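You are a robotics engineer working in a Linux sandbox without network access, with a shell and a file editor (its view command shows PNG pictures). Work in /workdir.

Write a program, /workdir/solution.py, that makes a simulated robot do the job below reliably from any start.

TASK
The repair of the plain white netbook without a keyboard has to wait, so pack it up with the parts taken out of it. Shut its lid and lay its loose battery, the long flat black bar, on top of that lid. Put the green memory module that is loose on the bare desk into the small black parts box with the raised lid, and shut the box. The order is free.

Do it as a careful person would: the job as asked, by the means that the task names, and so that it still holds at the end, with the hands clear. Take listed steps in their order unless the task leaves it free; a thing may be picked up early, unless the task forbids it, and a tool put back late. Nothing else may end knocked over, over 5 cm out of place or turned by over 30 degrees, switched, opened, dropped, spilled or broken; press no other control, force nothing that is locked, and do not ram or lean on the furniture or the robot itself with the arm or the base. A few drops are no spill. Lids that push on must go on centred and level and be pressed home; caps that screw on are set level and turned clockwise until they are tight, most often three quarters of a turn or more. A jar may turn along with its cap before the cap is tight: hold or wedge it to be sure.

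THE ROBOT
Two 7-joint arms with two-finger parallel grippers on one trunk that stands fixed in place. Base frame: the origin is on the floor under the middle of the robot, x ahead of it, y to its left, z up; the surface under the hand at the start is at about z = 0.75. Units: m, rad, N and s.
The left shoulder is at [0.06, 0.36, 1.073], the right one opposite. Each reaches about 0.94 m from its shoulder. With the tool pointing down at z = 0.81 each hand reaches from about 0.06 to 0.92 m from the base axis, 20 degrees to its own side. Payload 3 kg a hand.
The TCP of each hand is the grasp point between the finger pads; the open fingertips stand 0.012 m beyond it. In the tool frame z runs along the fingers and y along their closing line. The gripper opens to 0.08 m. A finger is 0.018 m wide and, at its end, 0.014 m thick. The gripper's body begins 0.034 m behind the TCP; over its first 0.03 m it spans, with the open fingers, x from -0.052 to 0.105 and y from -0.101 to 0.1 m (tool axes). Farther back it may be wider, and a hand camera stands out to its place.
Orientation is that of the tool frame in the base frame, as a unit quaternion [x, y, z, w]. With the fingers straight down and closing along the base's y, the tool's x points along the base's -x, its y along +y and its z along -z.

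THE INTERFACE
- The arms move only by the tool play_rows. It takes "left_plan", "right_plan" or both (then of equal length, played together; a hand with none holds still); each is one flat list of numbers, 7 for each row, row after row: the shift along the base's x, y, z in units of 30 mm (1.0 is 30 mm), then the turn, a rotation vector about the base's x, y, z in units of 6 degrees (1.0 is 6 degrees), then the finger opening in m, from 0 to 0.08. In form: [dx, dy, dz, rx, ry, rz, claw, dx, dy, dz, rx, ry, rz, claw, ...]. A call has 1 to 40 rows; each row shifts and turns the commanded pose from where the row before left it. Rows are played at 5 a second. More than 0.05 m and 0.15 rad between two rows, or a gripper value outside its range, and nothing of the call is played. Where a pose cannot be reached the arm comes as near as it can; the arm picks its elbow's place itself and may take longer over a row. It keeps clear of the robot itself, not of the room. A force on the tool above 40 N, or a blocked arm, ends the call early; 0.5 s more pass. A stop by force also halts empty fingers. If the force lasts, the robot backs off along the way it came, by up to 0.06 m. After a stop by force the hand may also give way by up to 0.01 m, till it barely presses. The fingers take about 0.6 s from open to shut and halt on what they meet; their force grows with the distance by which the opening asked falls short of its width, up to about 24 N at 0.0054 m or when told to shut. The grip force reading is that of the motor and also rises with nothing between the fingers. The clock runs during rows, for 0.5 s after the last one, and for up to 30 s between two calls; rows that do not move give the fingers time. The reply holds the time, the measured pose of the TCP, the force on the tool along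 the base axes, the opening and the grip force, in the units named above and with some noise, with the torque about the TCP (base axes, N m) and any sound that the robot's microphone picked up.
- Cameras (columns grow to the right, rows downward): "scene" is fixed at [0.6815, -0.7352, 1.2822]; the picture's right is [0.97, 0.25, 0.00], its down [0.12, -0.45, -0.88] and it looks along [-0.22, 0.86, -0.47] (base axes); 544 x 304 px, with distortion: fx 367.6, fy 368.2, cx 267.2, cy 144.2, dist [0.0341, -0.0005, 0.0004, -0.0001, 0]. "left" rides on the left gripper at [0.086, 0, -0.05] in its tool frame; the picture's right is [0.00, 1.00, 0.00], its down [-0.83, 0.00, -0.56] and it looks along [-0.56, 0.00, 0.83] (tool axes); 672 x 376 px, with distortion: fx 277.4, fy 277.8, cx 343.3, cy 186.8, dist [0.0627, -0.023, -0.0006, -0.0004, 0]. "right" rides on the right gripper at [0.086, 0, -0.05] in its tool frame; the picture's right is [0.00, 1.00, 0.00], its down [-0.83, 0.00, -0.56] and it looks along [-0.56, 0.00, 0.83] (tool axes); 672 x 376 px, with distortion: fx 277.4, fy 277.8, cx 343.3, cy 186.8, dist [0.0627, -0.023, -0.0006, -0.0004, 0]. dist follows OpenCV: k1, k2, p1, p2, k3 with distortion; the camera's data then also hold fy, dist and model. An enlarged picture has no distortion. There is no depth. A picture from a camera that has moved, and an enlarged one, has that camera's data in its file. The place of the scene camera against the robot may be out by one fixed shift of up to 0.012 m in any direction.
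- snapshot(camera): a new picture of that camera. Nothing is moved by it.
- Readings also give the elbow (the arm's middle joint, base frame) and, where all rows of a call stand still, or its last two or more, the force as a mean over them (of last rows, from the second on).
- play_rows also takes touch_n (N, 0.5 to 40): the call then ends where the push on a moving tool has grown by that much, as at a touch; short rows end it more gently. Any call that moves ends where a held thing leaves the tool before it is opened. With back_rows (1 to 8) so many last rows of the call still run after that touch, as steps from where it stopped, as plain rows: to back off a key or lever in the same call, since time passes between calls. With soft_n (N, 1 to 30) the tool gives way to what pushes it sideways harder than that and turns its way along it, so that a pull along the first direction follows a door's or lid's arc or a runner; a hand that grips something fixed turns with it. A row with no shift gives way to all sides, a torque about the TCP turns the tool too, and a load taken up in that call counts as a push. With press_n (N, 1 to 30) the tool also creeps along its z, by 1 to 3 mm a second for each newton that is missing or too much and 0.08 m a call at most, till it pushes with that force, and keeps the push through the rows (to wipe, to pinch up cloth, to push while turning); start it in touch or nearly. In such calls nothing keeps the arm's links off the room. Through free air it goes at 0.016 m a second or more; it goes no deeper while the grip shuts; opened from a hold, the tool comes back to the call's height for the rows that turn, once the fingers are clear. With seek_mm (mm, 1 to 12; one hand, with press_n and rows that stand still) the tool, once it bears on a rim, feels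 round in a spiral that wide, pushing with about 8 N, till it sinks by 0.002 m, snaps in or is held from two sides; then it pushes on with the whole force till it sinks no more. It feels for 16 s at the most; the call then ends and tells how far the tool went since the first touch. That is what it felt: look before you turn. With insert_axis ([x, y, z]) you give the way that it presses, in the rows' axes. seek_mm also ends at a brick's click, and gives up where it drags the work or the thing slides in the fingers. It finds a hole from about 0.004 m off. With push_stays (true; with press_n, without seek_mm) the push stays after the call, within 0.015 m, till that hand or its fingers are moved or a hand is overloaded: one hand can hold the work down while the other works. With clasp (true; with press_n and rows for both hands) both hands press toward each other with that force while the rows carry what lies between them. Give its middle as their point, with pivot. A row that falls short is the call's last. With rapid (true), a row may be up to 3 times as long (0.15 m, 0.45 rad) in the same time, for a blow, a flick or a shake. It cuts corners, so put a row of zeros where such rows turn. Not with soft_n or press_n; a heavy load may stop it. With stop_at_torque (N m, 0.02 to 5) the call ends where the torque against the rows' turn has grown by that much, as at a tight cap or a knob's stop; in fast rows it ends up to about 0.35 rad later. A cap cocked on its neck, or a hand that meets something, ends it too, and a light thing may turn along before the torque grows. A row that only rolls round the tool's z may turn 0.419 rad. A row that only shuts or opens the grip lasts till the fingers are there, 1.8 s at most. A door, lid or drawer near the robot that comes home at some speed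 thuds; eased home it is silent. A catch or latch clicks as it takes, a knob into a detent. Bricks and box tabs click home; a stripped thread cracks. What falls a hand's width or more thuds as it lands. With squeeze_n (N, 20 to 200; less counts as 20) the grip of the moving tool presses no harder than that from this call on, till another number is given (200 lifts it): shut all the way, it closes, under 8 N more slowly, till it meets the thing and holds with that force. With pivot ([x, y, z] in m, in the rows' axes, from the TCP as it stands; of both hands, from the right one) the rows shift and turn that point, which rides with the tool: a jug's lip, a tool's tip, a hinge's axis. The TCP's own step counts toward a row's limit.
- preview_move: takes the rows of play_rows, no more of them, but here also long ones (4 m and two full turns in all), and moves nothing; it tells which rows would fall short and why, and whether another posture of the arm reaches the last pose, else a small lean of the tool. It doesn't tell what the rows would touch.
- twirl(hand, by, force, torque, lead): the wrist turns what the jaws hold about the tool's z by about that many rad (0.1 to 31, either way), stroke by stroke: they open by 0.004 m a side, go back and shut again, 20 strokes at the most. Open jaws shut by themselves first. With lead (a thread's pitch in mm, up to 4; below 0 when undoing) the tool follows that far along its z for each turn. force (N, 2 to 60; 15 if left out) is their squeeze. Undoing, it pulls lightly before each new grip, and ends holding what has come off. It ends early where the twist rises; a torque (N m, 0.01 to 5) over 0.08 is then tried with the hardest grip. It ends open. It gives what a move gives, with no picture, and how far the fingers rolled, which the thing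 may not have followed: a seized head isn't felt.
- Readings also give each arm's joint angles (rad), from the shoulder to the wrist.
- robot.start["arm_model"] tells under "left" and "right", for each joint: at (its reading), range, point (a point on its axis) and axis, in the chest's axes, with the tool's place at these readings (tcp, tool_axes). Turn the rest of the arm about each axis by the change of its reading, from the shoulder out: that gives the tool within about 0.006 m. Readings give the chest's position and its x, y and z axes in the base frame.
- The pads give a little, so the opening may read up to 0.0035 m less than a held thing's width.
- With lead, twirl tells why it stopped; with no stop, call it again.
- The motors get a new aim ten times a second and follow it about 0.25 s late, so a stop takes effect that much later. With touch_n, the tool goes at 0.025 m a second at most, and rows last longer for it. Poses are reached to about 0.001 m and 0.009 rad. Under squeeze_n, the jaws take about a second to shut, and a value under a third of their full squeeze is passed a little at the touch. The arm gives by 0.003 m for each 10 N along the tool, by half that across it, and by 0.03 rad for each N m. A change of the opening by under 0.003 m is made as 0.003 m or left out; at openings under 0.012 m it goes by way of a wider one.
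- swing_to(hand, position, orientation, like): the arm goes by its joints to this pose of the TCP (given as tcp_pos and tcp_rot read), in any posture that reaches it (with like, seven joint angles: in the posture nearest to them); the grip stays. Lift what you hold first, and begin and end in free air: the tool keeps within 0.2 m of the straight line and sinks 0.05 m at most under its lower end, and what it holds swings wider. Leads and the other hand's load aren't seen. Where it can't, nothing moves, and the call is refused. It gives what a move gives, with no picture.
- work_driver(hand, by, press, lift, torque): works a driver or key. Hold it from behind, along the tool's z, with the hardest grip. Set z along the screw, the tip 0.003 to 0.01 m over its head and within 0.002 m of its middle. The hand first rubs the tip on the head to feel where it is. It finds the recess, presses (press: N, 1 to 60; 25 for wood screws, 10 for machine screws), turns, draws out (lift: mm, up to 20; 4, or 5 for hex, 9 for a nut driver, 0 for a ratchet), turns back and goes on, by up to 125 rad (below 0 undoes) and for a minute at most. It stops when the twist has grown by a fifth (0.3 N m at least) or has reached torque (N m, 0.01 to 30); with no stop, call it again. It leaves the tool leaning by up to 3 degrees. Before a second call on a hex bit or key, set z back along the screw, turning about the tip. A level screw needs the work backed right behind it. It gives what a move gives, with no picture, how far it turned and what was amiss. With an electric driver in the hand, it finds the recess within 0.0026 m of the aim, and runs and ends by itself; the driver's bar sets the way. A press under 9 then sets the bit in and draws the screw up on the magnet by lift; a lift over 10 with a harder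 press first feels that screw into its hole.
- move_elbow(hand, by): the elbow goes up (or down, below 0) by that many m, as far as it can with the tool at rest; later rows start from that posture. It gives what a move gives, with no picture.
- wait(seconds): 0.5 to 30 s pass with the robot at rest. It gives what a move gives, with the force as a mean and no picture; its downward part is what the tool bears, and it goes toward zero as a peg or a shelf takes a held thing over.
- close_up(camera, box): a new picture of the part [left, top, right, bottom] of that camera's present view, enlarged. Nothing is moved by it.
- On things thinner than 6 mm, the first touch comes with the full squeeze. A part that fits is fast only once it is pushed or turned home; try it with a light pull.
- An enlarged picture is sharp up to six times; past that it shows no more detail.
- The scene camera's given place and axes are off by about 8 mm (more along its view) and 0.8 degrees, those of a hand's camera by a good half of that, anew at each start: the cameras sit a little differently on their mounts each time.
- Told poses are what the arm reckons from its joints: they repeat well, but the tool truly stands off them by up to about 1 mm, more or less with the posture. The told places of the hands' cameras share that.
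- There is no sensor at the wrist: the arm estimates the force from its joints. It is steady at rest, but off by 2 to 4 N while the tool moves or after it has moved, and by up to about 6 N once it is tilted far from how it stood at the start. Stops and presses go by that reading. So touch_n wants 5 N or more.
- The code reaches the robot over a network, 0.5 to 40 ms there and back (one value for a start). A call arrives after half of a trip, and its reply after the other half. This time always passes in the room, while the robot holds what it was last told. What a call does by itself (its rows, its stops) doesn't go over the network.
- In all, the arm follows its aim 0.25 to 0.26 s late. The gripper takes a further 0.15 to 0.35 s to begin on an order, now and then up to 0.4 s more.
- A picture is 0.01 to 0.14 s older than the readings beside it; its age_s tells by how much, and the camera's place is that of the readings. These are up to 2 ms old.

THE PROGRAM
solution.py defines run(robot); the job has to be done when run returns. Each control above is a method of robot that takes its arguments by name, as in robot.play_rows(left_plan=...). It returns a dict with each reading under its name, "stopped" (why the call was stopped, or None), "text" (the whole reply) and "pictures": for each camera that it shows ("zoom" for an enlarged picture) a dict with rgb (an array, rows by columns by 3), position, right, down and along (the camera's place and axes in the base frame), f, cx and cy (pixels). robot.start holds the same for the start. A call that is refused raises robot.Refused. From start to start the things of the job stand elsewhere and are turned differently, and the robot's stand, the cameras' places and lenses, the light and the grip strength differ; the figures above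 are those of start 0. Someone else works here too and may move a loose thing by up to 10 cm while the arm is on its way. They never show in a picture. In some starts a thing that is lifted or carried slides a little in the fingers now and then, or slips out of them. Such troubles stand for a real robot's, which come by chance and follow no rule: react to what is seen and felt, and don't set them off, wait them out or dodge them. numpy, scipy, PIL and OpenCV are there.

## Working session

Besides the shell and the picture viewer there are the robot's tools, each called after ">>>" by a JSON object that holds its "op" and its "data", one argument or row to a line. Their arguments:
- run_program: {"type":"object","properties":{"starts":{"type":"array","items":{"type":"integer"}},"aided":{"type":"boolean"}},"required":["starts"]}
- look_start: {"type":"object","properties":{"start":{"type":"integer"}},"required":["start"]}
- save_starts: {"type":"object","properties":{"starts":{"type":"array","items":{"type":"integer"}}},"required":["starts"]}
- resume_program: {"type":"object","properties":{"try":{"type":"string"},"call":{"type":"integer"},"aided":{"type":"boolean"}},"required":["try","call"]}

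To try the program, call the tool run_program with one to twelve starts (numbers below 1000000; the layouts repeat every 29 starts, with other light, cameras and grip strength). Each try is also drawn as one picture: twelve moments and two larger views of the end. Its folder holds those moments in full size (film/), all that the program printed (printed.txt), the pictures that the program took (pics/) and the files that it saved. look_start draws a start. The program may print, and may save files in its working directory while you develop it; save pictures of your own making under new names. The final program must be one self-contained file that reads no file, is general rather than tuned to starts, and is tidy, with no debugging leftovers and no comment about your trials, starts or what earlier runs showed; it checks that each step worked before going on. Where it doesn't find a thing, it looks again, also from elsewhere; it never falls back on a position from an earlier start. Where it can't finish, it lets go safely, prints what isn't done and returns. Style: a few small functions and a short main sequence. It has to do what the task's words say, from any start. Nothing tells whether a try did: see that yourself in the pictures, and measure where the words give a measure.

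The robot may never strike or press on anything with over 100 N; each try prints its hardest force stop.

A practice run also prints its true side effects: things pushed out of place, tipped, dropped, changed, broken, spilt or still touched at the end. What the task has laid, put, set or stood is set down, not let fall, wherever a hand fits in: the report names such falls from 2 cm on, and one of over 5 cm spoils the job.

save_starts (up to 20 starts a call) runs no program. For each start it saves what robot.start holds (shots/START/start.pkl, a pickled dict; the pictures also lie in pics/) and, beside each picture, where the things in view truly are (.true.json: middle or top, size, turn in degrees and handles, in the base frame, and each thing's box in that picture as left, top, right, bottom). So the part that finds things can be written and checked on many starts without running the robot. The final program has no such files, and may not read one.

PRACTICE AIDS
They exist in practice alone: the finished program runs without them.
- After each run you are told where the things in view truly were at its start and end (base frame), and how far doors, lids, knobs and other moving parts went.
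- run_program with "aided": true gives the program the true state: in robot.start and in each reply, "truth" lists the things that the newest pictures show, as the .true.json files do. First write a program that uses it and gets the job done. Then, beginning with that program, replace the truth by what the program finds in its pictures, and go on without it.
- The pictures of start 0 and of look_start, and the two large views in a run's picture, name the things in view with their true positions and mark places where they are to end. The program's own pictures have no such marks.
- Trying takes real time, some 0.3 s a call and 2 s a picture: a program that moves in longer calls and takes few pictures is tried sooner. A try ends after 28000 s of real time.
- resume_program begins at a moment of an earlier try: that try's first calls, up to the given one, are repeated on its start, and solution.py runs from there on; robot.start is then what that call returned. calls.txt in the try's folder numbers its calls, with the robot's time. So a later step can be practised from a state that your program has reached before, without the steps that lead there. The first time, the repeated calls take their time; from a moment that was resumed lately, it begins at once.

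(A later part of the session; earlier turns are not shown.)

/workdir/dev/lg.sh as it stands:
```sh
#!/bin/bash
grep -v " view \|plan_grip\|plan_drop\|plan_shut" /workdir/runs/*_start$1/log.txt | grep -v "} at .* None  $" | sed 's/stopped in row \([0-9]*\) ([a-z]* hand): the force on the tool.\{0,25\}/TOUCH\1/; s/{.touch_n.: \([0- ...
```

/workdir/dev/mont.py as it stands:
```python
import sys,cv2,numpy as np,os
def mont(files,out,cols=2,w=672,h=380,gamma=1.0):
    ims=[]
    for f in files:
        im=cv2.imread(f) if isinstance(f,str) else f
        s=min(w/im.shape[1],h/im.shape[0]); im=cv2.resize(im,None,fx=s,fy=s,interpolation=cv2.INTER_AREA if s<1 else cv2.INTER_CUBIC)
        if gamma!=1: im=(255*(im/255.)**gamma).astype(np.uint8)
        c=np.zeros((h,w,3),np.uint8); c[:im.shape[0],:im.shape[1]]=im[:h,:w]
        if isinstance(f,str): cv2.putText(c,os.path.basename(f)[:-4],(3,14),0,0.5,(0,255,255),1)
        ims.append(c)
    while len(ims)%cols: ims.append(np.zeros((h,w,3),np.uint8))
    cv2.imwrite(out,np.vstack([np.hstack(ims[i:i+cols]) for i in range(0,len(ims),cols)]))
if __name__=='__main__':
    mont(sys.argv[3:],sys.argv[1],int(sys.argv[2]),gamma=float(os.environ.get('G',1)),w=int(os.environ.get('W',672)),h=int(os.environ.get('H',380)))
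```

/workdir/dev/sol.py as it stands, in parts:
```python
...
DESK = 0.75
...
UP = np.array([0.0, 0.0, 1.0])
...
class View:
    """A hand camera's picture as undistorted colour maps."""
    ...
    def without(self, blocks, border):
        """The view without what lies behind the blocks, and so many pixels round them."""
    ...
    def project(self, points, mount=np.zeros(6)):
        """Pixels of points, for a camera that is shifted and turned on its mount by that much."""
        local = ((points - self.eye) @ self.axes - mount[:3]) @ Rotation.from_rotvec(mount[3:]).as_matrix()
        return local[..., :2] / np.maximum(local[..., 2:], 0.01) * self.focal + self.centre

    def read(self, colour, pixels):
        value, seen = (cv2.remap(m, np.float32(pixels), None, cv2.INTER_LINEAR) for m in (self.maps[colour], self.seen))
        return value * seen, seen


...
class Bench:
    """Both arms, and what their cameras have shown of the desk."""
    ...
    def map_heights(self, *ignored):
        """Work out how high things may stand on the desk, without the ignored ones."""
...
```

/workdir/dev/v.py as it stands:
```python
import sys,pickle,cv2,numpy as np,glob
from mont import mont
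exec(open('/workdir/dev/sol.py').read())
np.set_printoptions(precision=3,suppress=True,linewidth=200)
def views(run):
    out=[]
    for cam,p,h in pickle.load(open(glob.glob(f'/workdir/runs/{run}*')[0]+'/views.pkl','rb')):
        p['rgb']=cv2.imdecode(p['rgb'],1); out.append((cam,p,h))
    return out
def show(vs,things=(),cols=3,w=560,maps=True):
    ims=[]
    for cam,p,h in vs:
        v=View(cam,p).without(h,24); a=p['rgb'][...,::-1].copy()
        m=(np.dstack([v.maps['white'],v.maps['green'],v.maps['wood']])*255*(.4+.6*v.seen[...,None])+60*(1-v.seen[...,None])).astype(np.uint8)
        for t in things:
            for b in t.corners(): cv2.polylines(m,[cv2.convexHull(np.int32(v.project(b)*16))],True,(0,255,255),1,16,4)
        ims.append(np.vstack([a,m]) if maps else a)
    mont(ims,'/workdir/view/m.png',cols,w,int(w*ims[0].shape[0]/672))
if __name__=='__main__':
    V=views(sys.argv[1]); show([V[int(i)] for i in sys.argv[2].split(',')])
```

```bash
cd /workdir/dev; for s in 586 587 595 601; do echo == $s; ./lg.sh $s 150 | cut -c1-150; done | grep -v "find netbook\|r 0.48" | head -150
```

```text
== 586
 144 play left t 113.4 tn12 at [ 0.322 0.198 0.8 0.637 -0.045 0.015] F [-0.2, -0.4, 3.3] open 0.0 TOUCH13
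 145 play left t 114.5 tn16 at [ 0.322 0.199 0.8 0.637 -0.045 0.015] F [-0.2, 0.6, 4.6] open 0.0 TOUCH3
 195 find battery 3 views r 0.13 -> 155 [ 0.55 -0.225 0.747 -0.008 -0. -0. 0. ]
 258 play right t 177.9 tn6 at [ 0.55 -0.224 0.781 -0.006 0.002 0.008] F [-0.9, -3.9, -1.7] open 0.0699 TOUCH7
 259 play right t 179.3 tn6 at [ 0.55 -0.224 0.781 -0.006 0.002 0.008] F [-0.7, -4.0, 1.1] open 0.0699 TOUCH4
 260 play right t 180.8 tn10 at [ 0.55 -0.224 0.781 -0.004 0. 0.008] F [0.1, -2.9, 0.3] open 0.0702 TOUCH5
 260 PRINT Setback: a finger came down on something near the battery
 291 find battery 3 views r 0.13 -> 115 [ 0.492 -0.21 0.749 0.015 0.001 -0.001 0. ]
 347 play left t 253.8 tn6 at [ 0.528 -0.214 0.774 0.02 -0.004 0.006] F [0.5, -3.2, 1.6] open 0.0616 TOUCH3
 348 play left t 256.1 tn10 at [ 0.529 -0.214 0.772 0.02 -0. 0.01 ] F [0.5, -2.7, 2.5] open 0.0614 TOUCH9
 350 picked left offset -0.036 opening 0.062 pitch 0.00 skew 0.00
 355 play left t 268.3 tn6 at [ 0.336 0.17 0.81 -1.073 0.004 -0. ] F [0.0, 0.5, -1.2] open 0.046 TOUCH6
 356 play left t 269.6 tn10 at [ 0.337 0.169 0.81 -1.075 0.006 -0.001] F [0.5, 0.3, -2.2] open 0.046 TOUCH4
 372 find battery 3 views r 0.13 -> 142 [ 0.318 0.2 0.787 2.064 0.002 -0.003 0. ]
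 411 find box 6 views r 0.13 -> 271 [ 0.781 -0.054 0.751 1.596 -0.008 0.005 1.748]
 429 find module 3 views r 0.13 -> 69 [ 0.341 -0.151 0.74 1.573 -0. 0. 0. ]
 482 play right t 375.7 tn6 at [ 0.341 -0.17 0.763 1.576 -0.004 -0.007] F [-2.2, -1.0, 1.2] open 0.0538 TOUCH12
 483 play right t 377.0 tn10 at [ 0.341 -0.17 0.763 1.574 0. -0.006] F [-1.6, -1.7, 1.2] open 0.0541 TOUCH4
 485 picked right offset 0.019 opening 0.054 pitch 0.00 skew 0.00
 494 play right t 392.0 tn6 at [ 0.8 -0.053 0.772 3.166 0.085 0.053] F [-0.4, -4.7, -0.2] open 0.0299 TOUCH16
 496 play right t 393.9 tn10 at [ 0.8 -0.053 0.772 3.166 0.083 0.045] F [-1.2, -3.6, -0.9] open 0.0299 TOUCH7
 523 find box 6 views r 0.13 -> 291 [ 0.781 -0.058 0.751 1.596 -0.007 0.006 1.748]
 525 find module 6 views r 0.13 -> 123 [ 0.781 -0.054 0.762 0.039 -0. -0.002 -0. ]
 527 find box 6 views r 0.13 -> 291 [ 0.781 -0.058 0.751 1.597 -0.008 0.006 1.749]
 556 play right t 485.5 tn12 at [ 0.782 -0.068 0.799 -0.016 0.082 0.027] F [0.5, -3.2, 1.4] open 0.0 TOUCH18
 558 play right t 488.0 tn16 at [ 0.782 -0.068 0.799 -0.016 0.082 0.027] F [0.6, -2.2, 1.3] open 0.0 TOUCH10
 561 end
== 587
 135 play left t 110.7 tn12 at [ 0.369 0.252 0.8 0.364 0. -0.002] F [0.6, 2.5, 2.9] open 0.0 TOUCH12
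 136 play left t 112.0 tn16 at [ 0.37 0.253 0.8 0.364 0. -0.002] F [0.9, 1.8, 4.2] open 0.0 TOUCH4
 187 find battery 3 views r 0.13 -> 154 [ 0.601 -0.176 0.745 3.137 0.006 -0.001 0. ]
 252 play left t 185.3 tn6 at [ 0.601 -0.175 0.762 -0.008 -0.006 0.002] F [0.7, 0.7, 1.1] open 0.0697 TOUCH13
 253 play left t 187.0 tn10 at [ 0.601 -0.176 0.762 -0.006 -0.002 0.002] F [0.4, -0.1, 0.5] open 0.0697 TOUCH6
 256 picked left offset -0.000 opening 0.070 pitch 0.00 skew 0.00
 263 play left t 200.7 tn6 at [ 0.368 0.252 0.8 -0.724 -0.004 -0.005] F [-0.2, -0.3, -1.3] open 0.0459 TOUCH14
 265 play left t 201.8 tn10 at [ 0.369 0.252 0.8 -0.724 -0.004 -0.005] F [-0.4, -1.2, -1.9] open 0.0459 TOUCH3
 292 find battery 3 views r 0.13 -> 139 [ 0.365 0.254 0.784 2.422 0.004 -0.003 -0. ]
 333 find box 6 views r 0.13 -> 221 [ 0.831 0.011 0.75 3.017 -0.001 0.018 1.72 ]
 350 find module 3 views r 0.13 -> 67 [ 0.393 -0.101 0.737 1.568 -0. 0. -0. ]
 400 play left t 314.1 tn6 at [ 0.393 -0.1 0.762 -1.578 0.001 -0.001] F [1.4, 0.7, 0.1] open 0.0538 TOUCH14
 400 play left t 315.6 tn10 at [ 0.393 -0.1 0.762 -1.579 -0. -0.003] F [1.1, 0.3, -0.4] open 0.0538 TOUCH5
 401 picked left offset 0.000 opening 0.054 pitch 0.00 skew 0.00
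 404 play left t 322.2 {} at [ 0.637 -0.026 0.829 -1.47 0.164 -0.192] F [-0.5, -0.2, 0.3] open 0.0 SLIP 
 404 PRINT Setback: the left hand lost what it held
 421 find box 6 views r 0.13 -> 225 [ 0.832 0.011 0.75 3.017 -0.001 0.02 1.719]
 453 find module 6 views r 0.13 -> 143 [ 0.606 -0.042 0.775 1.595 0.001 -0.001 0. ]
 502 play left t 434.3 tn6 at [ 0.606 -0.042 0.799 -1.543 -0.004 0.004] F [-0.1, 0.7, 0.3] open 0.0374 TOUCH4
 503 play left t 435.9 tn10 at [ 0.607 -0.042 0.799 -1.543 -0.004 0.004] F [-0.7, 0.9, -0.8] open 0.0374 TOUCH5
 503 PRINT Setback: a finger came down on something near the module
 523 find box 6 views r 0.13 -> 226 [ 0.831 0.011 0.75 3.017 -0.004 0.018 1.72 ]
 547 find module 6 views r 0.13 -> 148 [ 0.608 -0.041 0.779 1.601 0. 0. 0. ]
 568 play left t 545.6 tn6 at [ 0.608 -0.06 0.8 -1.537 0.001 -0.001] F [1.3, -0.2, 0.5] open 0.054 TOUCH7
 569 play left t 547.2 tn10 at [ 0.608 -0.06 0.8 -1.537 0.001 -0.001] F [2.6, 0.1, -0.3] open 0.054 TOUCH5
 571 picked left offset -0.019 opening 0.054 pitch 0.00 skew 0.00
 578 play left t 560.6 tn6 at [ 0.836 -0. 0.782 -1.578 0.244 -0.401] F [1.1, -0.9, -0.3] open 0.0299 TOUCH22
 581 play left t 563.6 tn10 at [ 0.835 -0.001 0.778 -1.582 0.245 -0.394] F [-0.1, -0.1, 0.9] open 0.0299 TOUCH12
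 605 find box 6 views r 0.13 -> 233 [ 0.82 0.014 0.75 3.019 -0.007 0.016 1.726]
 607 find module 6 views r 0.13 -> 101 [ 0.836 0.013 0.755 1.63 -0. -0. 0. ]
 609 find box 6 views r 0.13 -> 233 [ 0.82 0.014 0.75 3.019 -0.006 0.016 1.725]
 637 play right t 645.2 tn12 at [0.779 0.02 0.8 1.537 0.169 0.088] F [0.1, -1.7, 3.3] open 0.0 TOUCH19
 639 play right t 648.0 tn16 at [0.78 0.02 0.799 1.535 0.169 0.088] F [1.8, -1.0, 5.6] open 0.0 TOUCH12
 642 end
== 595
 139 play left t 108.3 tn12 at [ 0.318 0.203 0.801 -2.47 -0.053 0.073] F [0.3, 4.4, 3.8] open 0.0 TOUCH15
 140 play left t 109.8 tn16 at [ 0.319 0.203 0.801 -2.466 -0.057 0.065] F [-0.5, 3.8, 3.8] open 0.0 TOUCH5
 168 find battery 3 views r 0.13 -> 153 [ 0.55 -0.226 0.738 0.002 0.001 -0. -0. ]
 239 play left t 185.6 tn6 at [ 0.55 -0.231 0.763 -0.002 -0.006 0. ] F [0.7, 1.4, 1.6] open 0.0616 TOUCH14
 239 play left t 187.5 tn10 at [ 0.55 -0.231 0.763 -0.002 -0.002 0. ] F [1.9, 2.1, 1.1] open 0.0616 TOUCH7
 242 picked left offset 0.000 opening 0.062 pitch 0.00 skew 0.00
 250 play left t 201.4 tn6 at [ 0.318 0.201 0.803 -0.711 -0.025 0.001] F [0.4, 2.2, -1.8] open 0.046 TOUCH14
 251 play left t 202.9 tn10 at [ 0.318 0.201 0.801 -0.711 -0.018 -0.008] F [0.1, 1.1, 0.4] open 0.046 TOUCH5
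 271 find battery 3 views r 0.13 -> 137 [ 0.317 0.199 0.783 2.43 0.006 -0.006 -0. ]
 301 find box 6 views r 0.13 -> 346 [ 0.762 -0.037 0.747 1.639 0.002 0.003 1.729]
 328 find module 3 views r 0.13 -> 64 [ 0.341 -0.151 0.734 1.566 0. -0. -0. ]
 373 play right t 307.3 tn6 at [ 0.341 -0.161 0.762 1.564 0. 0. ] F [0.0, 1.8, 1.1] open 0.054 TOUCH13
 373 play right t 308.6 tn10 at [ 0.341 -0.161 0.762 1.564 0. 0. ] F [0.2, 1.8, 0.7] open 0.054 TOUCH4
 374 play right t 309.6 {} at [ 0.342 -0.161 0.765 1.564 0.003 -0. ] F [-0.6, 1.0, 1.9] open 0.0304 TOUCH1
 376 PRINT Setback: the module is not in the fingers
 401 find box 6 views r 0.13 -> 349 [ 0.762 -0.037 0.747 1.642 -0.001 0.003 1.733]
 415 find module 3 views r 0.13 -> 65 [ 0.347 -0.148 0.734 1.428 0. -0. 0. ]
 468 play right t 399.3 tn6 at [ 0.347 -0.148 0.762 1.435 -0. -0.003] F [-0.4, -0.3, 0.7] open 0.054 TOUCH13
 468 play right t 400.5 tn10 at [ 0.347 -0.148 0.762 1.435 0. 0. ] F [-0.3, -0.6, 1.0] open 0.054 TOUCH4
 470 picked right offset 0.000 opening 0.054 pitch 0.00 skew 0.00
 476 play right t 414.9 tn6 at [ 0.766 -0.033 0.775 3.22 -0.114 0.134] F [-0.1, 0.5, -1.4] open 0.0296 TOUCH15
 477 play right t 416.8 tn10 at [ 0.766 -0.033 0.774 3.22 -0.112 0.134] F [0.1, 0.7, -0.6] open 0.0296 TOUCH7
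 506 find box 6 views r 0.13 -> 356 [ 0.764 -0.043 0.747 1.642 0.002 0. 1.731]
 513 find module 6 views r 0.13 -> 127 [ 0.764 -0.035 0.761 0.059 -0. -0. -0. ]
 519 find box 6 views r 0.13 -> 356 [ 0.764 -0.043 0.747 1.642 0.002 0. 1.73 ]
 549 play right t 507.9 tn12 at [ 0.765 -0.048 0.798 0.1 0.043 0.024] F [-1.3, 0.0, 0.7] open 0.0 TOUCH17
 551 play right t 510.4 tn16 at [ 0.765 -0.048 0.798 0.1 0.043 0.024] F [-1.2, 0.4, 2.0] open 0.0 TOUCH10
 555 end
== 601
 144 play left t 112.7 tn12 at [ 0.42 0.201 0.8 0.362 -0. 0.002] F [0.1, 0.8, 4.4] open 0.0 TOUCH15
 145 play left t 114.3 tn16 at [0.421 0.201 0.8 0.362 0.006 0.001] F [0.0, 0.8, 3.4] open 0.0 TOUCH6
 192 find battery 3 views r 0.13 -> 153 [ 0.651 -0.225 0.741 -0.006 0.004 0. 0. ]
 255 play right t 180.2 tn6 at [ 0.651 -0.229 0.762 -0.006 -0.004 0.002] F [0.0, 0.0, 2.0] open 0.062 TOUCH12
 256 play right t 181.8 tn10 at [ 0.652 -0.229 0.762 -0.006 -0.004 0. ] F [-1.8, -1.1, 2.2] open 0.062 TOUCH6
 258 picked right offset -0.000 opening 0.062 pitch 0.00 skew 0.00
 270 play right t 196.6 tn6 at [ 0.418 0.201 0.801 1.705 0.002 -0.001] F [-1.9, 0.5, -0.8] open 0.0459 TOUCH15
 272 play right t 198.2 tn10 at [ 0.419 0.201 0.801 1.705 0.002 -0.001] F [-0.7, 0.7, 0.3] open 0.0459 TOUCH5
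 302 find battery 3 views r 0.13 -> 139 [ 0.417 0.199 0.784 1.706 -0.001 -0.001 -0. ]
 344 find box 6 views r 0.13 -> 195 [ 0.846 -0.001 0.748 6.102 -0.005 -0. 1.739]
 361 find module 3 views r 0.13 -> 66 [ 0.443 -0.15 0.737 1.578 0.001 0. -0. ]
 400 play right t 309.5 tn6 at [ 0.444 -0.139 0.764 1.128 -0.085 -0.18 ] F [0.2, -0.4, 1.2] open 0.0659 TOUCH13
 401 play right t 310.8 tn10 at [ 0.444 -0.139 0.764 1.128 -0.085 -0.18 ] F [0.5, -0.5, 2.3] open 0.066 TOUCH4
 401 play right t 312.1 {} at [ 0.444 -0.138 0.767 1.128 -0.086 -0.187] F [-0.1, -1.2, 0.3] open 0.0 TOUCH1
 403 PRINT Setback: the module is not in the fingers
 425 find box 6 views r 0.13 -> 200 [ 0.846 -0.001 0.749 6.101 -0.004 0.001 1.741]
 438 find module 3 views r 0.13 -> 65 [ 0.449 -0.151 0.737 1.232 0. -0. -0. ]
 487 play right t 402.0 tn6 at [ 0.449 -0.15 0.762 1.237 0.003 0.002] F [-1.7, 1.1, 0.4] open 0.054 TOUCH12
 488 play right t 403.5 tn10 at [ 0.449 -0.15 0.762 1.237 0.003 0.002] F [-1.6, 0.3, 0.9] open 0.054 TOUCH5
 489 picked right offset 0.000 opening 0.054 pitch 0.00 skew 0.00
 498 play right t 416.9 tn6 at [ 0.849 -0.01 0.784 1.274 0.32 0.365] F [0.1, 0.8, 1.0] open 0.0298 TOUCH14
 501 play right t 419.9 tn10 at [ 0.849 -0.011 0.777 1.273 0.323 0.362] F [0.3, 2.1, 1.3] open 0.0298 TOUCH12
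 527 find box 6 views r 0.13 -> 195 [ 0.842 -0.002 0.749 6.089 -0.005 0. 1.744]
 529 find module 6 views r 0.13 -> 124 [ 0.854 -0.006 0.75 1.267 0. -0. 0. ]
 531 find box 6 views r 0.13 -> 213 [ 0.842 -0.002 0.749 -0.187 -0.002 0.004 1.752]
 563 play left t 516.1 tn12 at [ 0.802 0.005 0.799 0.952 0.177 -0.078] F [1.2, 0.5, 5.2] open 0.0 TOUCH20
 565 play left t 518.9 tn16 at [ 0.802 0.005 0.799 0.952 0.177 -0.078] F [0.2, 0.6, 6.2] open 0.0 TOUCH11
 568 end
```

View /workdir/runs/023_start587/film.png

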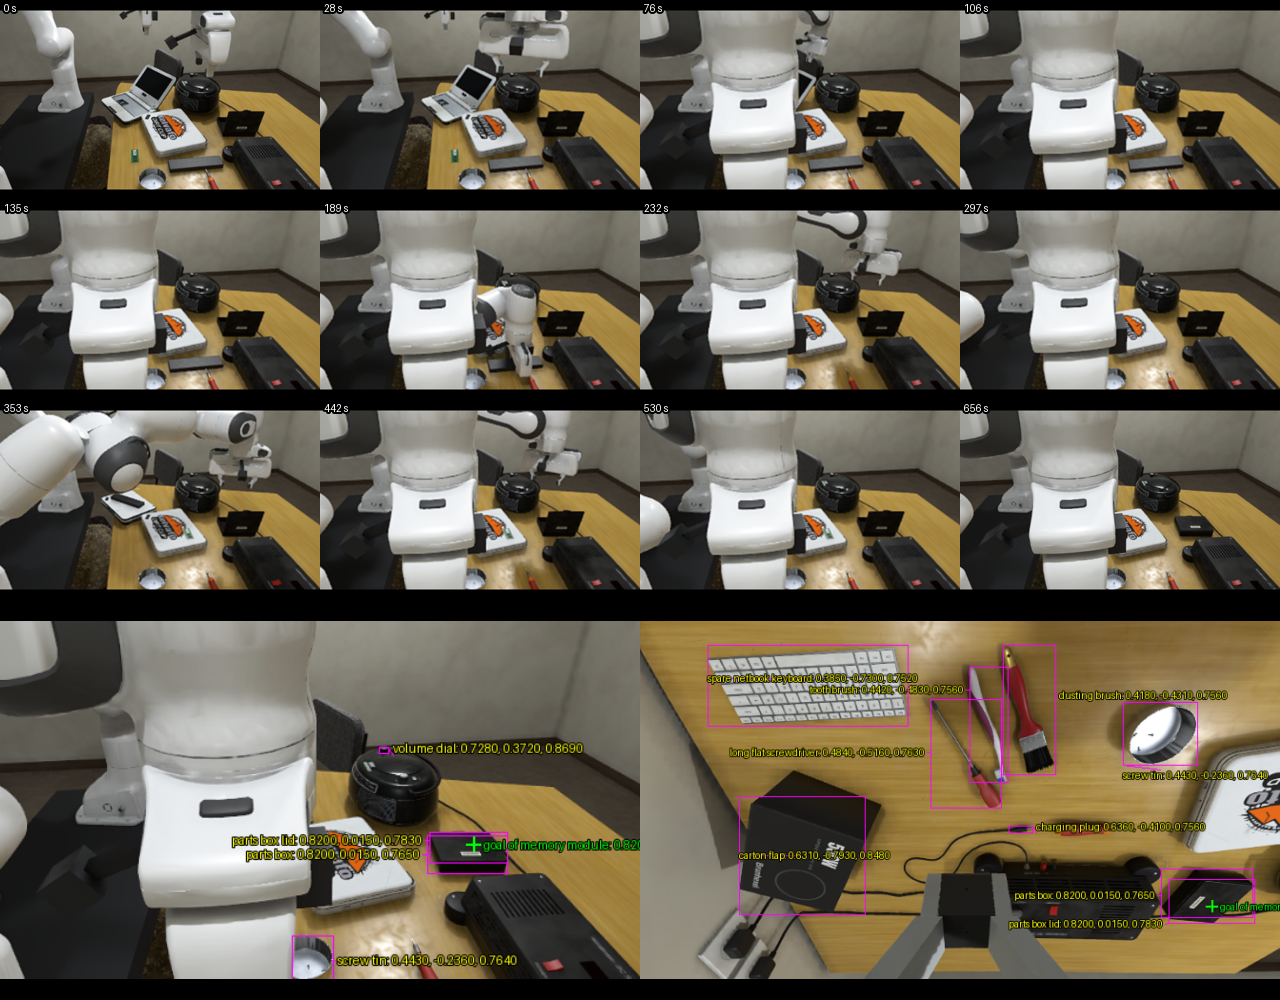

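```bash
cd /workdir/runs; for s in 580 595 601; do echo == $s; grep -n -i "40 N\|force on the tool" 023_start$s/calls.txt | grep -v "touch" | cut -c1-420 | head -5; done; head -c 1500 023_start595/calls.txt; cd ../dev; ./lg.sh 580 | grep "play" | cut -c1-140; grep -h "hardest\|force stops" ../runs/*/printed.txt | head -3; ls ../runs/023_start580
```

```text
== 580
== 595
== 601
1 2.7 s play_rows
2 3.6 s swing_to
3 5.9 s play_rows
4 5.9 s snapshot
5 9.9 s play_rows
6 9.9 s snapshot
7 13.9 s play_rows
8 13.9 s snapshot
9 19.6 s play_rows
10 21.0 s swing_to
11 24.3 s play_rows
12 24.3 s snapshot
13 28.3 s play_rows
14 28.3 s snapshot
15 32.2 s play_rows
16 32.2 s snapshot
17 42.4 s play_rows
18 43.8 s swing_to
19 46.5 s play_rows
20 46.5 s snapshot
21 50.7 s play_rows
22 50.7 s snapshot
23 54.9 s play_rows
24 54.9 s snapshot
25 73.5 s play_rows
26 75.5 s play_rows
27 79.4 s play_rows
28 88.0 s play_rows
29 96.5 s play_rows
30 99.8 s play_rows
31 102.8 s play_rows
32 104.8 s play_rows
33 108.3 s play_rows
34 109.8 s play_rows
35 111.9 s play_rows
36 117.6 s play_rows
37 117.6 s snapshot
38 121.8 s play_rows
39 121.8 s snapshot
40 125.9 s play_rows
41 125.9 s snapshot
42 135.8 s play_rows
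43 136.8 s swing_to
44 139.5 s play_rows
45 139.5 s snapshot
46 143.6 s play_rows
47 143.6 s snapshot
48 147.8 s play_rows
49 147.8 s snapshot
50 167.2 s play_rows
51 168.8 s swing_to
52 173.5 s play_rows
53 179.3 s play_rows
54 182.3 s play_rows
55 185.6 s play_rows
56 187.5 s play_rows
57 189.1 s play_rows
58 190.4 s play_rows
59 192.5 s play_rows
60 196.8 s play_rows
61 198.2 s play_rows
62 201.4 s play_rows
63 202.9 s play_rows
64 204.1 s play_rows
65 205.3 s play_rows
66 207.1 s play_rows
67 208.8 s play_rows
68 211.9 s play_rows
69 211.9 s snapshot
70 216.0 s play_rows
71 216.0 s snapshot
72 220.2 s play_rows
73 220.2 s snapshot
74 233.4 s play_rows
75 233.4 s sna 134 play left t 107.0 tn12 at [ 0.32 0.2 0.8 -2.492 -0.053 0.02 ] F [-3.6, 0.1, 0.5] open 0.0 TOUCH13
 134 play left t 108.0 tn16 at [ 0.32 0.2 0.8 -2.492 -0.053 0.02 ] F [-3.4, -0.3, 3.0] open 0.0 TOUCH3
 250 play right t 178.1 tn6 at [ 0.551 -0.224 0.762 -0.002 0. 0. ] F [0.1, 0.4, 1.0] open 0.07 TOUCH13
 251 play right t 179.5 tn10 at [ 0.551 -0.224 0.762 -0.002 0. 0. ] F [0.8, 0.0, 0.8] open 0.07 TOUCH4
 261 play right t 193.6 tn6 at [0.316 0.2 0.801 1.714 0.005 0.003] F [1.4, 0.6, 0.1] open 0.0458 TOUCH13
 262 play right t 195.1 tn10 at [0.316 0.201 0.8 1.714 0.005 0.003] F [1.4, 0.2, 0.9] open 0.0458 TOUCH5
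 401 play right t 304.6 tn6 at [ 0.343 -0.158 0.763 1.576 0.001 0.001] F [0.6, 0.7, 0.1] open 0.0539 TOUCH12
 401 play right t 305.9 tn10 at [ 0.343 -0.158 0.763 1.576 -0. 0.003] F [0.6, -0.8, 0.0] open 0.0539 TOUCH4
 407 play right t 319.5 tn6 at [ 0.744 -0.017 0.771 2.698 -0.051 0.055] F [1.0, -0.2, 1.7] open 0.0297 TOUCH15
 409 play right t 321.3 tn10 at [ 0.745 -0.018 0.77 2.704 -0.052 0.053] F [0.6, 1.6, 0.2] open 0.0297 TOUCH7
 505 play right t 410.6 tn12 at [ 0.735 -0.014 0.797 2.721 0.002 -0.002] F [1.2, -0.5, 2.1] open 0.0 TOUCH17
 507 play right t 412.9 tn16 at [ 0.735 -0.013 0.797 2.712 -0. -0.002] F [1.5, -0.8, -0.2] open 0.0 TOUCH9
calls.txt
film
film.png
log.txt
maps.pkl
pics
printed.txt
solution.py
views.pkl
```

```bash
cd /workdir/runs; grep -h "play .* {} at" */log.txt | grep -v " None " | grep -v SLIP | cut -c1-220 | head -20; echo; grep -c "picked" */log.txt | awk -F: '{s+=$2} END {print s}'
```

```text
  355 play left t 612.2 {} at [ 0.665  0.012  0.916 -1.508  0.122 -0.057] F [1.2, 0.1, 0.4] open 0.0092 stopped in row 10 (left hand): the held thing left the tool; the comma  THUD
  417 play left t 324.8 {} at [0.707 0.019 0.907 0.685 0.139 0.058] F [0.2, -1.1, -0.7] open 0.0 stopped in row 24 (left hand): the held thing left the tool; the comma  THUD
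  523 play right t 395.0 {} at [ 0.749 -0.084  0.924  3.43   0.106 -0.132] F [0.6, 1.2, -2.2] open 0.0 stopped in row 27 (right hand): the held thing left the tool; the comm  
  599 play left t 473.5 {} at [ 0.719 -0.022  0.914  0.255 -0.023  0.009] F [-1.1, -1.3, 0.7] open 0.0198 stopped in row 6 (left hand): the held thing left the tool; the comman  THUD
  464 play left t 321.4 {} at [ 0.337 -0.12   0.84  -4.71   0.001 -0.001] F [1.0, -0.7, -0.1] open 0.0 stopped in row 7 (left hand): the held thing left the tool; the comman  
  311 play right t 216.1 {} at [ 0.65  -0.227  0.832  0.006  0.006  0.   ] F [0.9, -1.4, 2.2] open 0.0172 stopped in row 6 (right hand): the held thing left the tool; the comma  
  725 play right t 553.0 {} at [ 0.447 -0.129  0.807  1.593 -0.003 -0.   ] F [-1.9, -1.3, 0.0] open 0.0 stopped in row 4 (right hand): the held thing left the tool; the comma  
  231 play right t 176.0 {} at [ 0.55  -0.232  0.81   0.002  0.     0.   ] F [-0.4, -0.3, 0.0] open 0.0212 stopped in row 4 (right hand): the held thing left the tool; the comma  
  454 play right t 366.2 {} at [ 0.532 -0.237  0.82  -0.01  -0.    -0.004] F [0.8, 1.9, 1.5] open 0.0 stopped in row 5 (right hand): the held thing left the tool; the comma  
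  844 play right t 705.5 {} at [ 0.701 -0.072  0.907 -0.153  0.161  0.038] F [0.5, 1.0, -0.3] open 0.0 stopped in row 23 (right hand): the held thing left the tool; the comm  THUD
  261 play right t 180.0 {} at [ 0.55  -0.229  0.848 -0.006 -0.002 -0.004] F [0.6, -0.5, 0.8] open 0.0346 stopped in row 8 (right hand): the held thing left the tool; the comma  
  365 play right t 271.3 {} at [ 0.567 -0.227  0.915 -0.002  0.002 -0.   ] F [0.2, -1.7, -0.1] open 0.0362 stopped in row 14 (right hand): the held thing left the tool; the comm  THUD
  374 play right t 309.6 {} at [ 0.342 -0.161  0.765  1.564  0.003 -0.   ] F [-0.6, 1.0, 1.9] open 0.0304 stopped in row 1 (right hand): the force on the tool passed its limit   
  401 play right t 312.1 {} at [ 0.444 -0.138  0.767  1.128 -0.086 -0.187] F [-0.1, -1.2, 0.3] open 0.0 stopped in row 1 (right hand): the force on the tool passed its limit   

76
```

```bash
cd /workdir/runs; grep -n -A16 "^def pick" 016_start406/solution.py; for d in 017* 018* 019* 020* 021* 022*; do echo $d; head -c 900 $d/printed.txt; done 2>/dev/null | head -90
```

```text
612:def pick(bench, arm, kind, grip, opening, load):
613-    """Feel down beside the thing to what it lies on, and grip it."""
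614-    _, width, thickness = kind.blocks[0][1]
615-    bench.approach(arm, raised(grip, 0.07 * UP), opening)
616-    if arm.touch(grip, 6) > 0.012:
617-        raise Setback(f"a finger came down on something near the {kind.name}")
618-    arm.move(raised(arm.pose(), thickness / 6 * UP))
619-    arm.set_fingers(0)
620-    if abs(arm.width() - width) > 0.005 or abs(end_shift(arm, load, kind.colour)) > 0.014:
621-        arm.release()
622-        raise Setback(f"the {kind.name} is not in the fingers as planned")
623-    arm.load, arm.taken_at = [load], arm.pose()
624-
625-
626-def stow(bench, kind, holder_kind, height):
627-    """Set a thing down at that height within the holder's outline, and see that it lies there."""
628-    holder, thing = bench.locate(holder_kind), bench.locate(kind)
017_start0
Traceback (most recent call last):
  File "solution.py", line 698, in run
    arm.release()
    ~~~~~~~~~~~^^
  File "solution.py", line 358, in release
    self.set_fingers(self.width() + 0.012)
    ~~~~~~~~~~~~~~~~^^^^^^^^^^^^^^^^^^^^^^
  File "solution.py", line 353, in set_fingers
    self.play([], 1)
    ~~~~~~~~~^^^^^^^
  File "solution.py", line 328, in play
    self.reply = self.robot.play_rows(**{f"{self.name}_plan": np.ravel(rows[first:first + 40]).tolist()}, **how)
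                 ~~~~~~~~~~~~~~~~~~~~^^^^^^^^^^^^^^^^^^^^^^^^^^^^^^^^^^^^^^^^^^^^^^^^^^^^^^^^^^^^^^^^^^^^^^^^^^^
019_start0
020_start291
020_start292
020_start295
021_start0
021_start292
022_start292
Traceback (most recent call last):
  File "solution.py", line 711, in run
    arm.opening = 0.054; arm.move(raised(arm.pose(), 0.07 * UP))
                         ~~~~~~~~^^^^^^^^^^^^^^^^^^^^^^^^^^^^^^^
  File "solution.py", line 341, in move
    raise Setback(f"the {self.name} arm fell short")
<run_path>.Setback: the right arm fell short
```

```bash
cd /workdir/runs; for d in 023_*; do echo -n "$d: "; grep -h "picked" $d/log.txt | cut -c14-80 | tr '\n' '|'; echo; done; grep "plan_grip\|plan_drop" 023_start601/log.txt | sed -n 21,40p | cut -c1-130; cd ../dev; cat maps.py; python3 maps.py 023_start601:2 023_start601:3 023_start580:2 023_start595:2
```

```text
023_start580: right offset 0.000 opening 0.070 pitch 0.00 skew 0.00|right offset 0.010 opening 0.054 pitch 0.00 skew 0.00|
023_start586: left offset -0.036 opening 0.062 pitch 0.00 skew 0.00|right offset 0.019 opening 0.054 pitch 0.00 skew 0.00|
023_start587: left offset -0.000 opening 0.070 pitch 0.00 skew 0.00|left offset 0.000 opening 0.054 pitch 0.00 skew 0.00|left offset -0.019 opening 0.054 pitch 0.00 skew 0.00|
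023_start588: right offset 0.000 opening 0.070 pitch 0.00 skew 0.00|right offset 0.019 opening 0.054 pitch 0.00 skew 0.00|
023_start593: right offset 0.000 opening 0.070 pitch 0.00 skew 0.00|right offset 0.019 opening 0.054 pitch 0.00 skew 0.00|
023_start594: left offset 0.000 opening 0.062 pitch 0.00 skew 0.00|right offset 0.019 opening 0.054 pitch 0.00 skew 0.00|
023_start595: left offset 0.000 opening 0.062 pitch 0.00 skew 0.00|right offset 0.000 opening 0.054 pitch 0.00 skew 0.00|
023_start597: right offset 0.000 opening 0.062 pitch 0.00 skew 0.00|left offset 0.019 opening 0.054 pitch 0.00 skew 0.00|
023_start598: left offset 0.000 opening 0.070 pitch 0.00 skew 0.00|right offset 0.019 opening 0.054 pitch 0.00 skew 0.00|
023_start600: left offset 0.000 opening 0.062 pitch 0.00 skew 0.00|left offset 0.019 opening 0.054 pitch 0.00 skew 0.00|
023_start601: right offset -0.000 opening 0.062 pitch 0.00 skew 0.00|right offset 0.000 opening 0.054 pitch 0.00 skew 0.00|
023_start603: left offset -0.000 opening 0.062 pitch 0.00 skew 0.00|left offset 0.019 opening 0.054 pitch 0.00 skew 0.00|
  361 plan_grip left 0.0 4.0 [ 0.445 -0.153  0.762  3.92  -0.    -0.   ] 0.07759322001707375
  362    plan_drop 13.59 [ 0.846 -0.009  0.783  1.41   0.399 -0.165] gap 0.008 margin 0.012 spare 0.004
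  363 plan_grip left -0.009714285714285715 5.44 [ 0.443 -0.16   0.762  4.72   0.    -0.   ] 0.05399999999999999
  364    plan_drop 19.96 [ 0.845 -0.002  0.782  1.389  0.4   -0.08 ] gap 0.008 margin 0.010 spare 0.003
  364 plan_grip left 0.009714285714285715 5.07 [ 0.444 -0.139  0.764  4.273 -0.085 -0.181] 0.06588781180555373
  367    plan_drop 7.41 [ 0.848 -0.016  0.792  1.435  0.4   -0.272] gap 0.012 margin 0.014 spare 0.006
  367 plan_grip left -0.01942857142857143 5.86 [ 0.443 -0.17   0.762  4.72   0.    -0.   ] 0.05399999999999999
  370    plan_drop 33.46 [0.843 0.004 0.782 1.401 0.4   0.01 ] gap 0.006 margin 0.006 spare 0.002
  370 plan_grip left 0.01942857142857143 5.08 [ 0.442 -0.131  0.762  4.72   0.    -0.   ] 0.05399999999999999
  374    plan_drop 9.63 [ 0.846 -0.023  0.789  1.46   0.38  -0.36 ] gap 0.007 margin 0.014 spare 0.006
  375 plan_grip right 0.0 4.71 [ 0.445 -0.153  0.762  3.92  -0.    -0.   ] 0.07759322001707375
  378    plan_drop 3.79 [ 0.848 -0.011  0.785  1.292  0.313  0.377] gap 0.012 margin 0.017 spare 0.009
  379 plan_grip right -0.009714285714285715 4.96 [ 0.444 -0.139  0.764  1.132 -0.085 -0.181] 0.06588781180555373
  383    plan_drop 2.61 [ 0.854 -0.004  0.798  1.318  0.397  0.339] gap 0.016 margin 0.020 spare 0.012
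  384 plan_grip right 0.009714285714285715 5.48 [ 0.443 -0.16   0.762  1.578 -0.     0.   ] 0.05399999999999999
  388    plan_drop 4.24 [ 0.844 -0.021  0.779  1.431  0.279  0.29 ] gap 0.011 margin 0.015 spare 0.009
  388 plan_grip right -0.01942857142857143 5.1 [ 0.442 -0.131  0.762  1.578 -0.     0.   ] 0.05399999999999999
  391    plan_drop 3.5 [0.853 0.005 0.796 1.315 0.389 0.398] gap 0.013 margin 0.017 spare 0.010
  392 plan_grip right 0.01942857142857143 5.82 [ 0.443 -0.17   0.762  1.578 -0.     0.   ] 0.05399999999999999
  395    plan_drop 3.58 [ 0.846 -0.025  0.781  1.422  0.34   0.15 ] gap 0.012 margin 0.019 spare 0.010
import sys,pickle,glob,cv2,numpy as np
from mont import mont
ims=[]
for a in sys.argv[1:]:
    r,i=a.split(':'); M=pickle.load(open(glob.glob(f'/workdir/runs/{r}*')[0]+'/maps.pkl','rb'))
    ims.append(cv2.resize(cv2.applyColorMap(np.uint8(np.clip(M[int(i)]/130,0,1)*255),cv2.COLORMAP_TURBO)[::-1,::-1],None,fx=2,fy=2,interpolation=0))
mont(ims,'/workdir/view/m.png',3,480,420)
```

View /workdir/view/m.png

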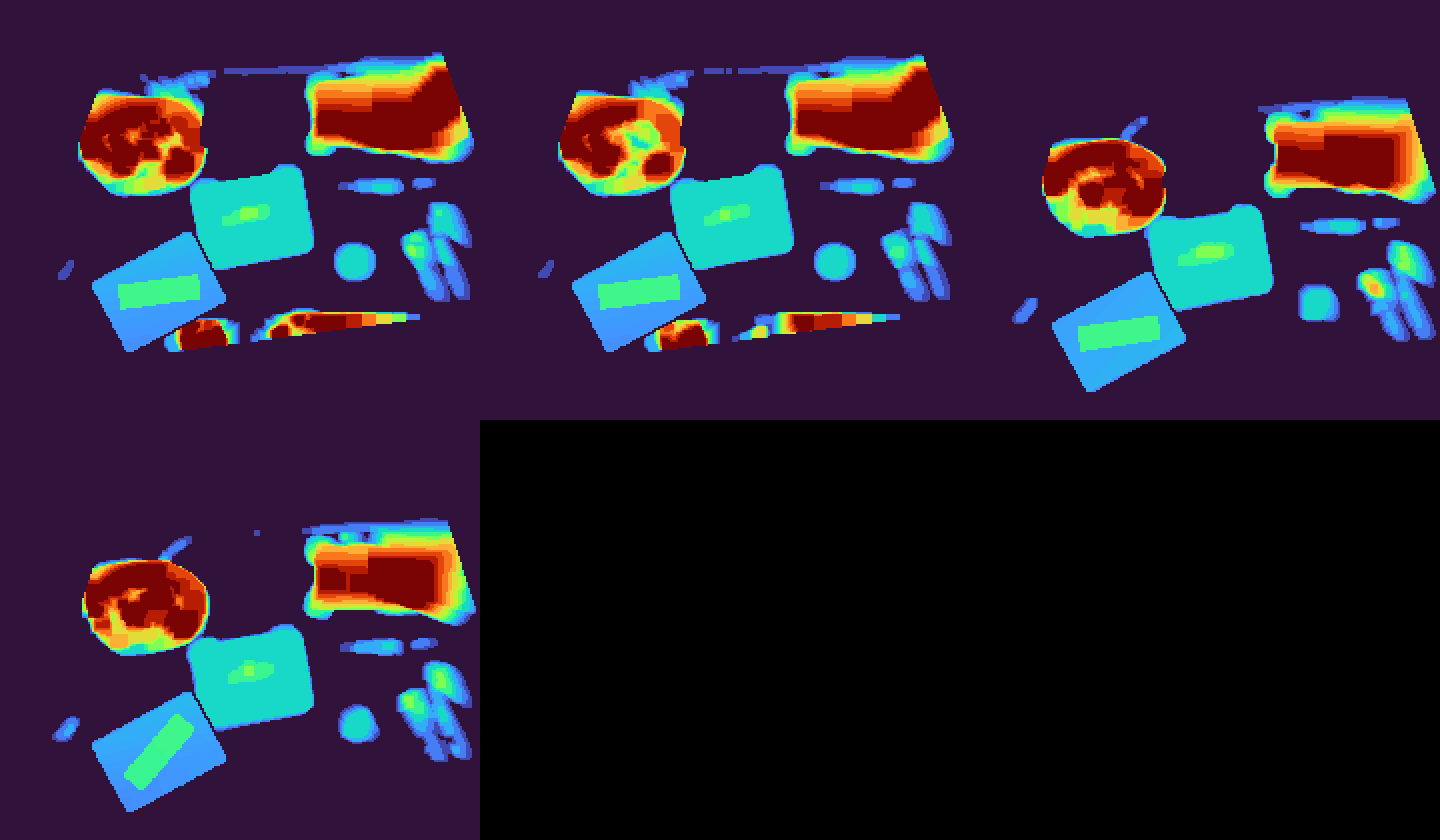

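```bash
cd /workdir/dev; cat t15.py; cat > t17.py <<'E'
import sys,pickle,glob,cv2,numpy as np
from sol import *
from mont import mont
def load(r):
    V=pickle.load(open(glob.glob(f'/workdir/runs/{r}*')[0]+'/views.pkl','rb')); out=[]
    for cam,p,bl in V:
        p=dict(p); p['rgb']=cv2.imdecode(p['rgb'],1); out.append((View(cam,p).without(bl,24),p['rgb']))
    return out
if __name__=='__main__':
  ims=[]
  for r in sys.argv[1:]:
    V=load(r); f=np.zeros(Bench.GRID.shape[:2])
    for v,_ in V: f+=v.read('bare',v.project(Bench.GRID+0.005*UP))[0]
    m=minimum_filter(f,7)
    for a in (f,m): ims.append(cv2.resize(cv2.applyColorMap(np.uint8(np.clip(a/8,0,1)*255),cv2.COLORMAP_TURBO)[::-1,::-1],None,fx=2,fy=2,interpolation=0))
    ims.append(V[21][1][...,::-1])
  mont(ims,'/workdir/view/m.png',3,480,420)
E
python3 t17.py 023_start601 023_start588
```

```text
from v import *
L=[]
for a in sys.argv[1:]:
    r,i=a.split(':'); L.append(views(r)[int(i)])
show([(c,p,[]) for c,p,h in L],cols=3,w=560)
```

View /workdir/view/m.png

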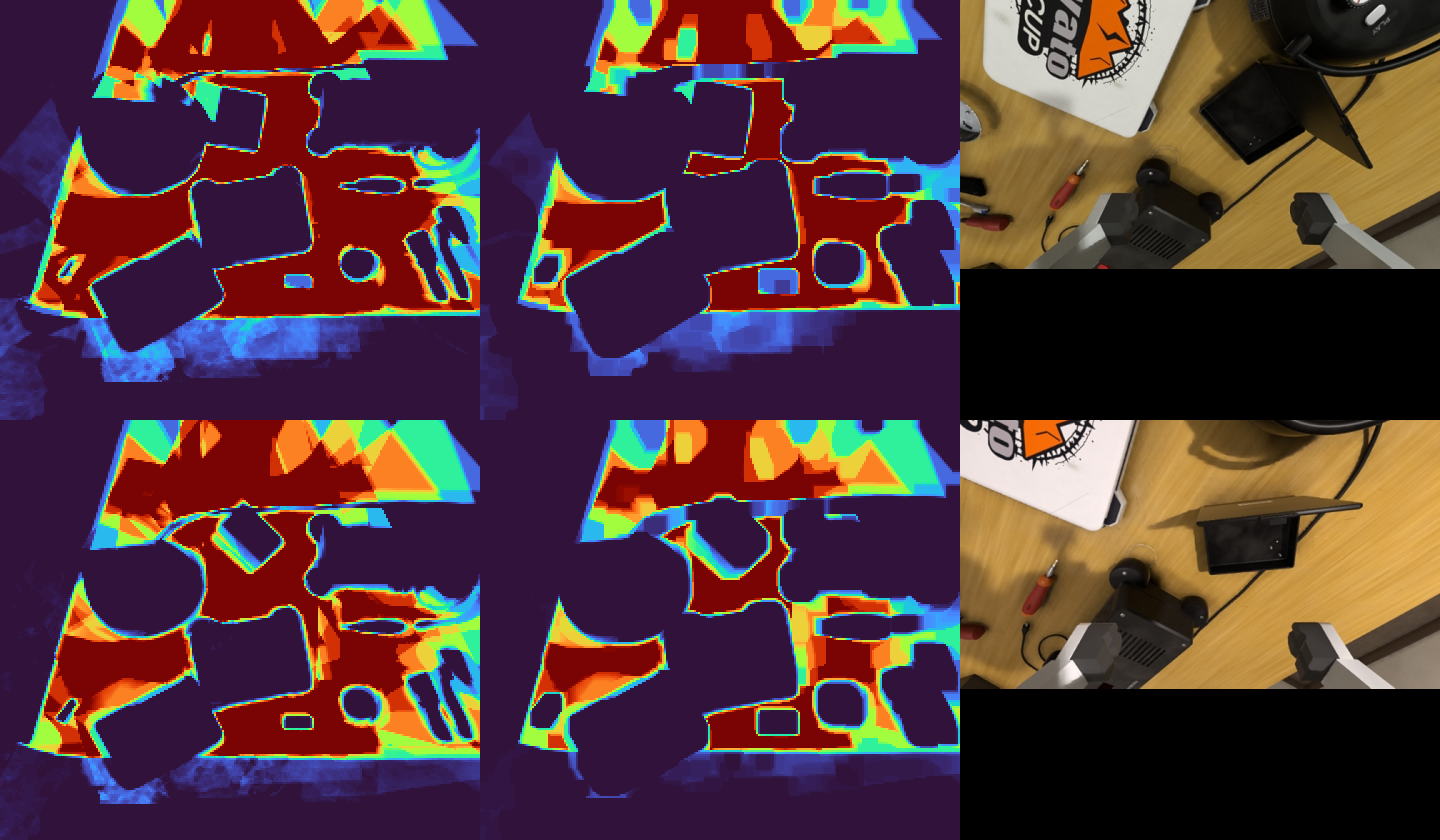

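```bash
cd /workdir/dev; cat > t18.py <<'E'
import sys
from t17 import *
ims=[]
for r in sys.argv[1:]:
    V=load(r)[:27]
    for power in (1,2,3):
        b=Bench.__new__(Bench); b.known={}; b.free=np.zeros((len(b.LEVELS),*b.GRID.shape[:2]))
        for v,_ in V[12:]+V[:0]:
            for k,l in enumerate(b.LEVELS):
                px=v.project(b.GRID+l*UP); b.free[k]+=v.read('bare',px)[0]**power+0.6*(l>0.038)*v.read('white',px)[0]
        for v,_ in V[:12]:
            for k,l in enumerate(b.LEVELS):
                px=v.project(b.GRID+l*UP); b.free[k]+=v.read('bare',px)[0]**power+0.6*(l>0.038)*v.read('white',px)[0]
        b.map_heights()
        ims.append(cv2.resize(cv2.applyColorMap(np.uint8(np.clip((b.heights-DESK)/.13,0,1)*255),cv2.COLORMAP_TURBO)[::-1,::-1],None,fx=2,fy=2,interpolation=0))
mont(ims,'/workdir/view/m.png',6,320,280)
E
python3 t18.py 023_start601 023_start588 023_start580 023_start586 023_start587 023_start597 023_start600 023_start603
```

```text
(no output)
```

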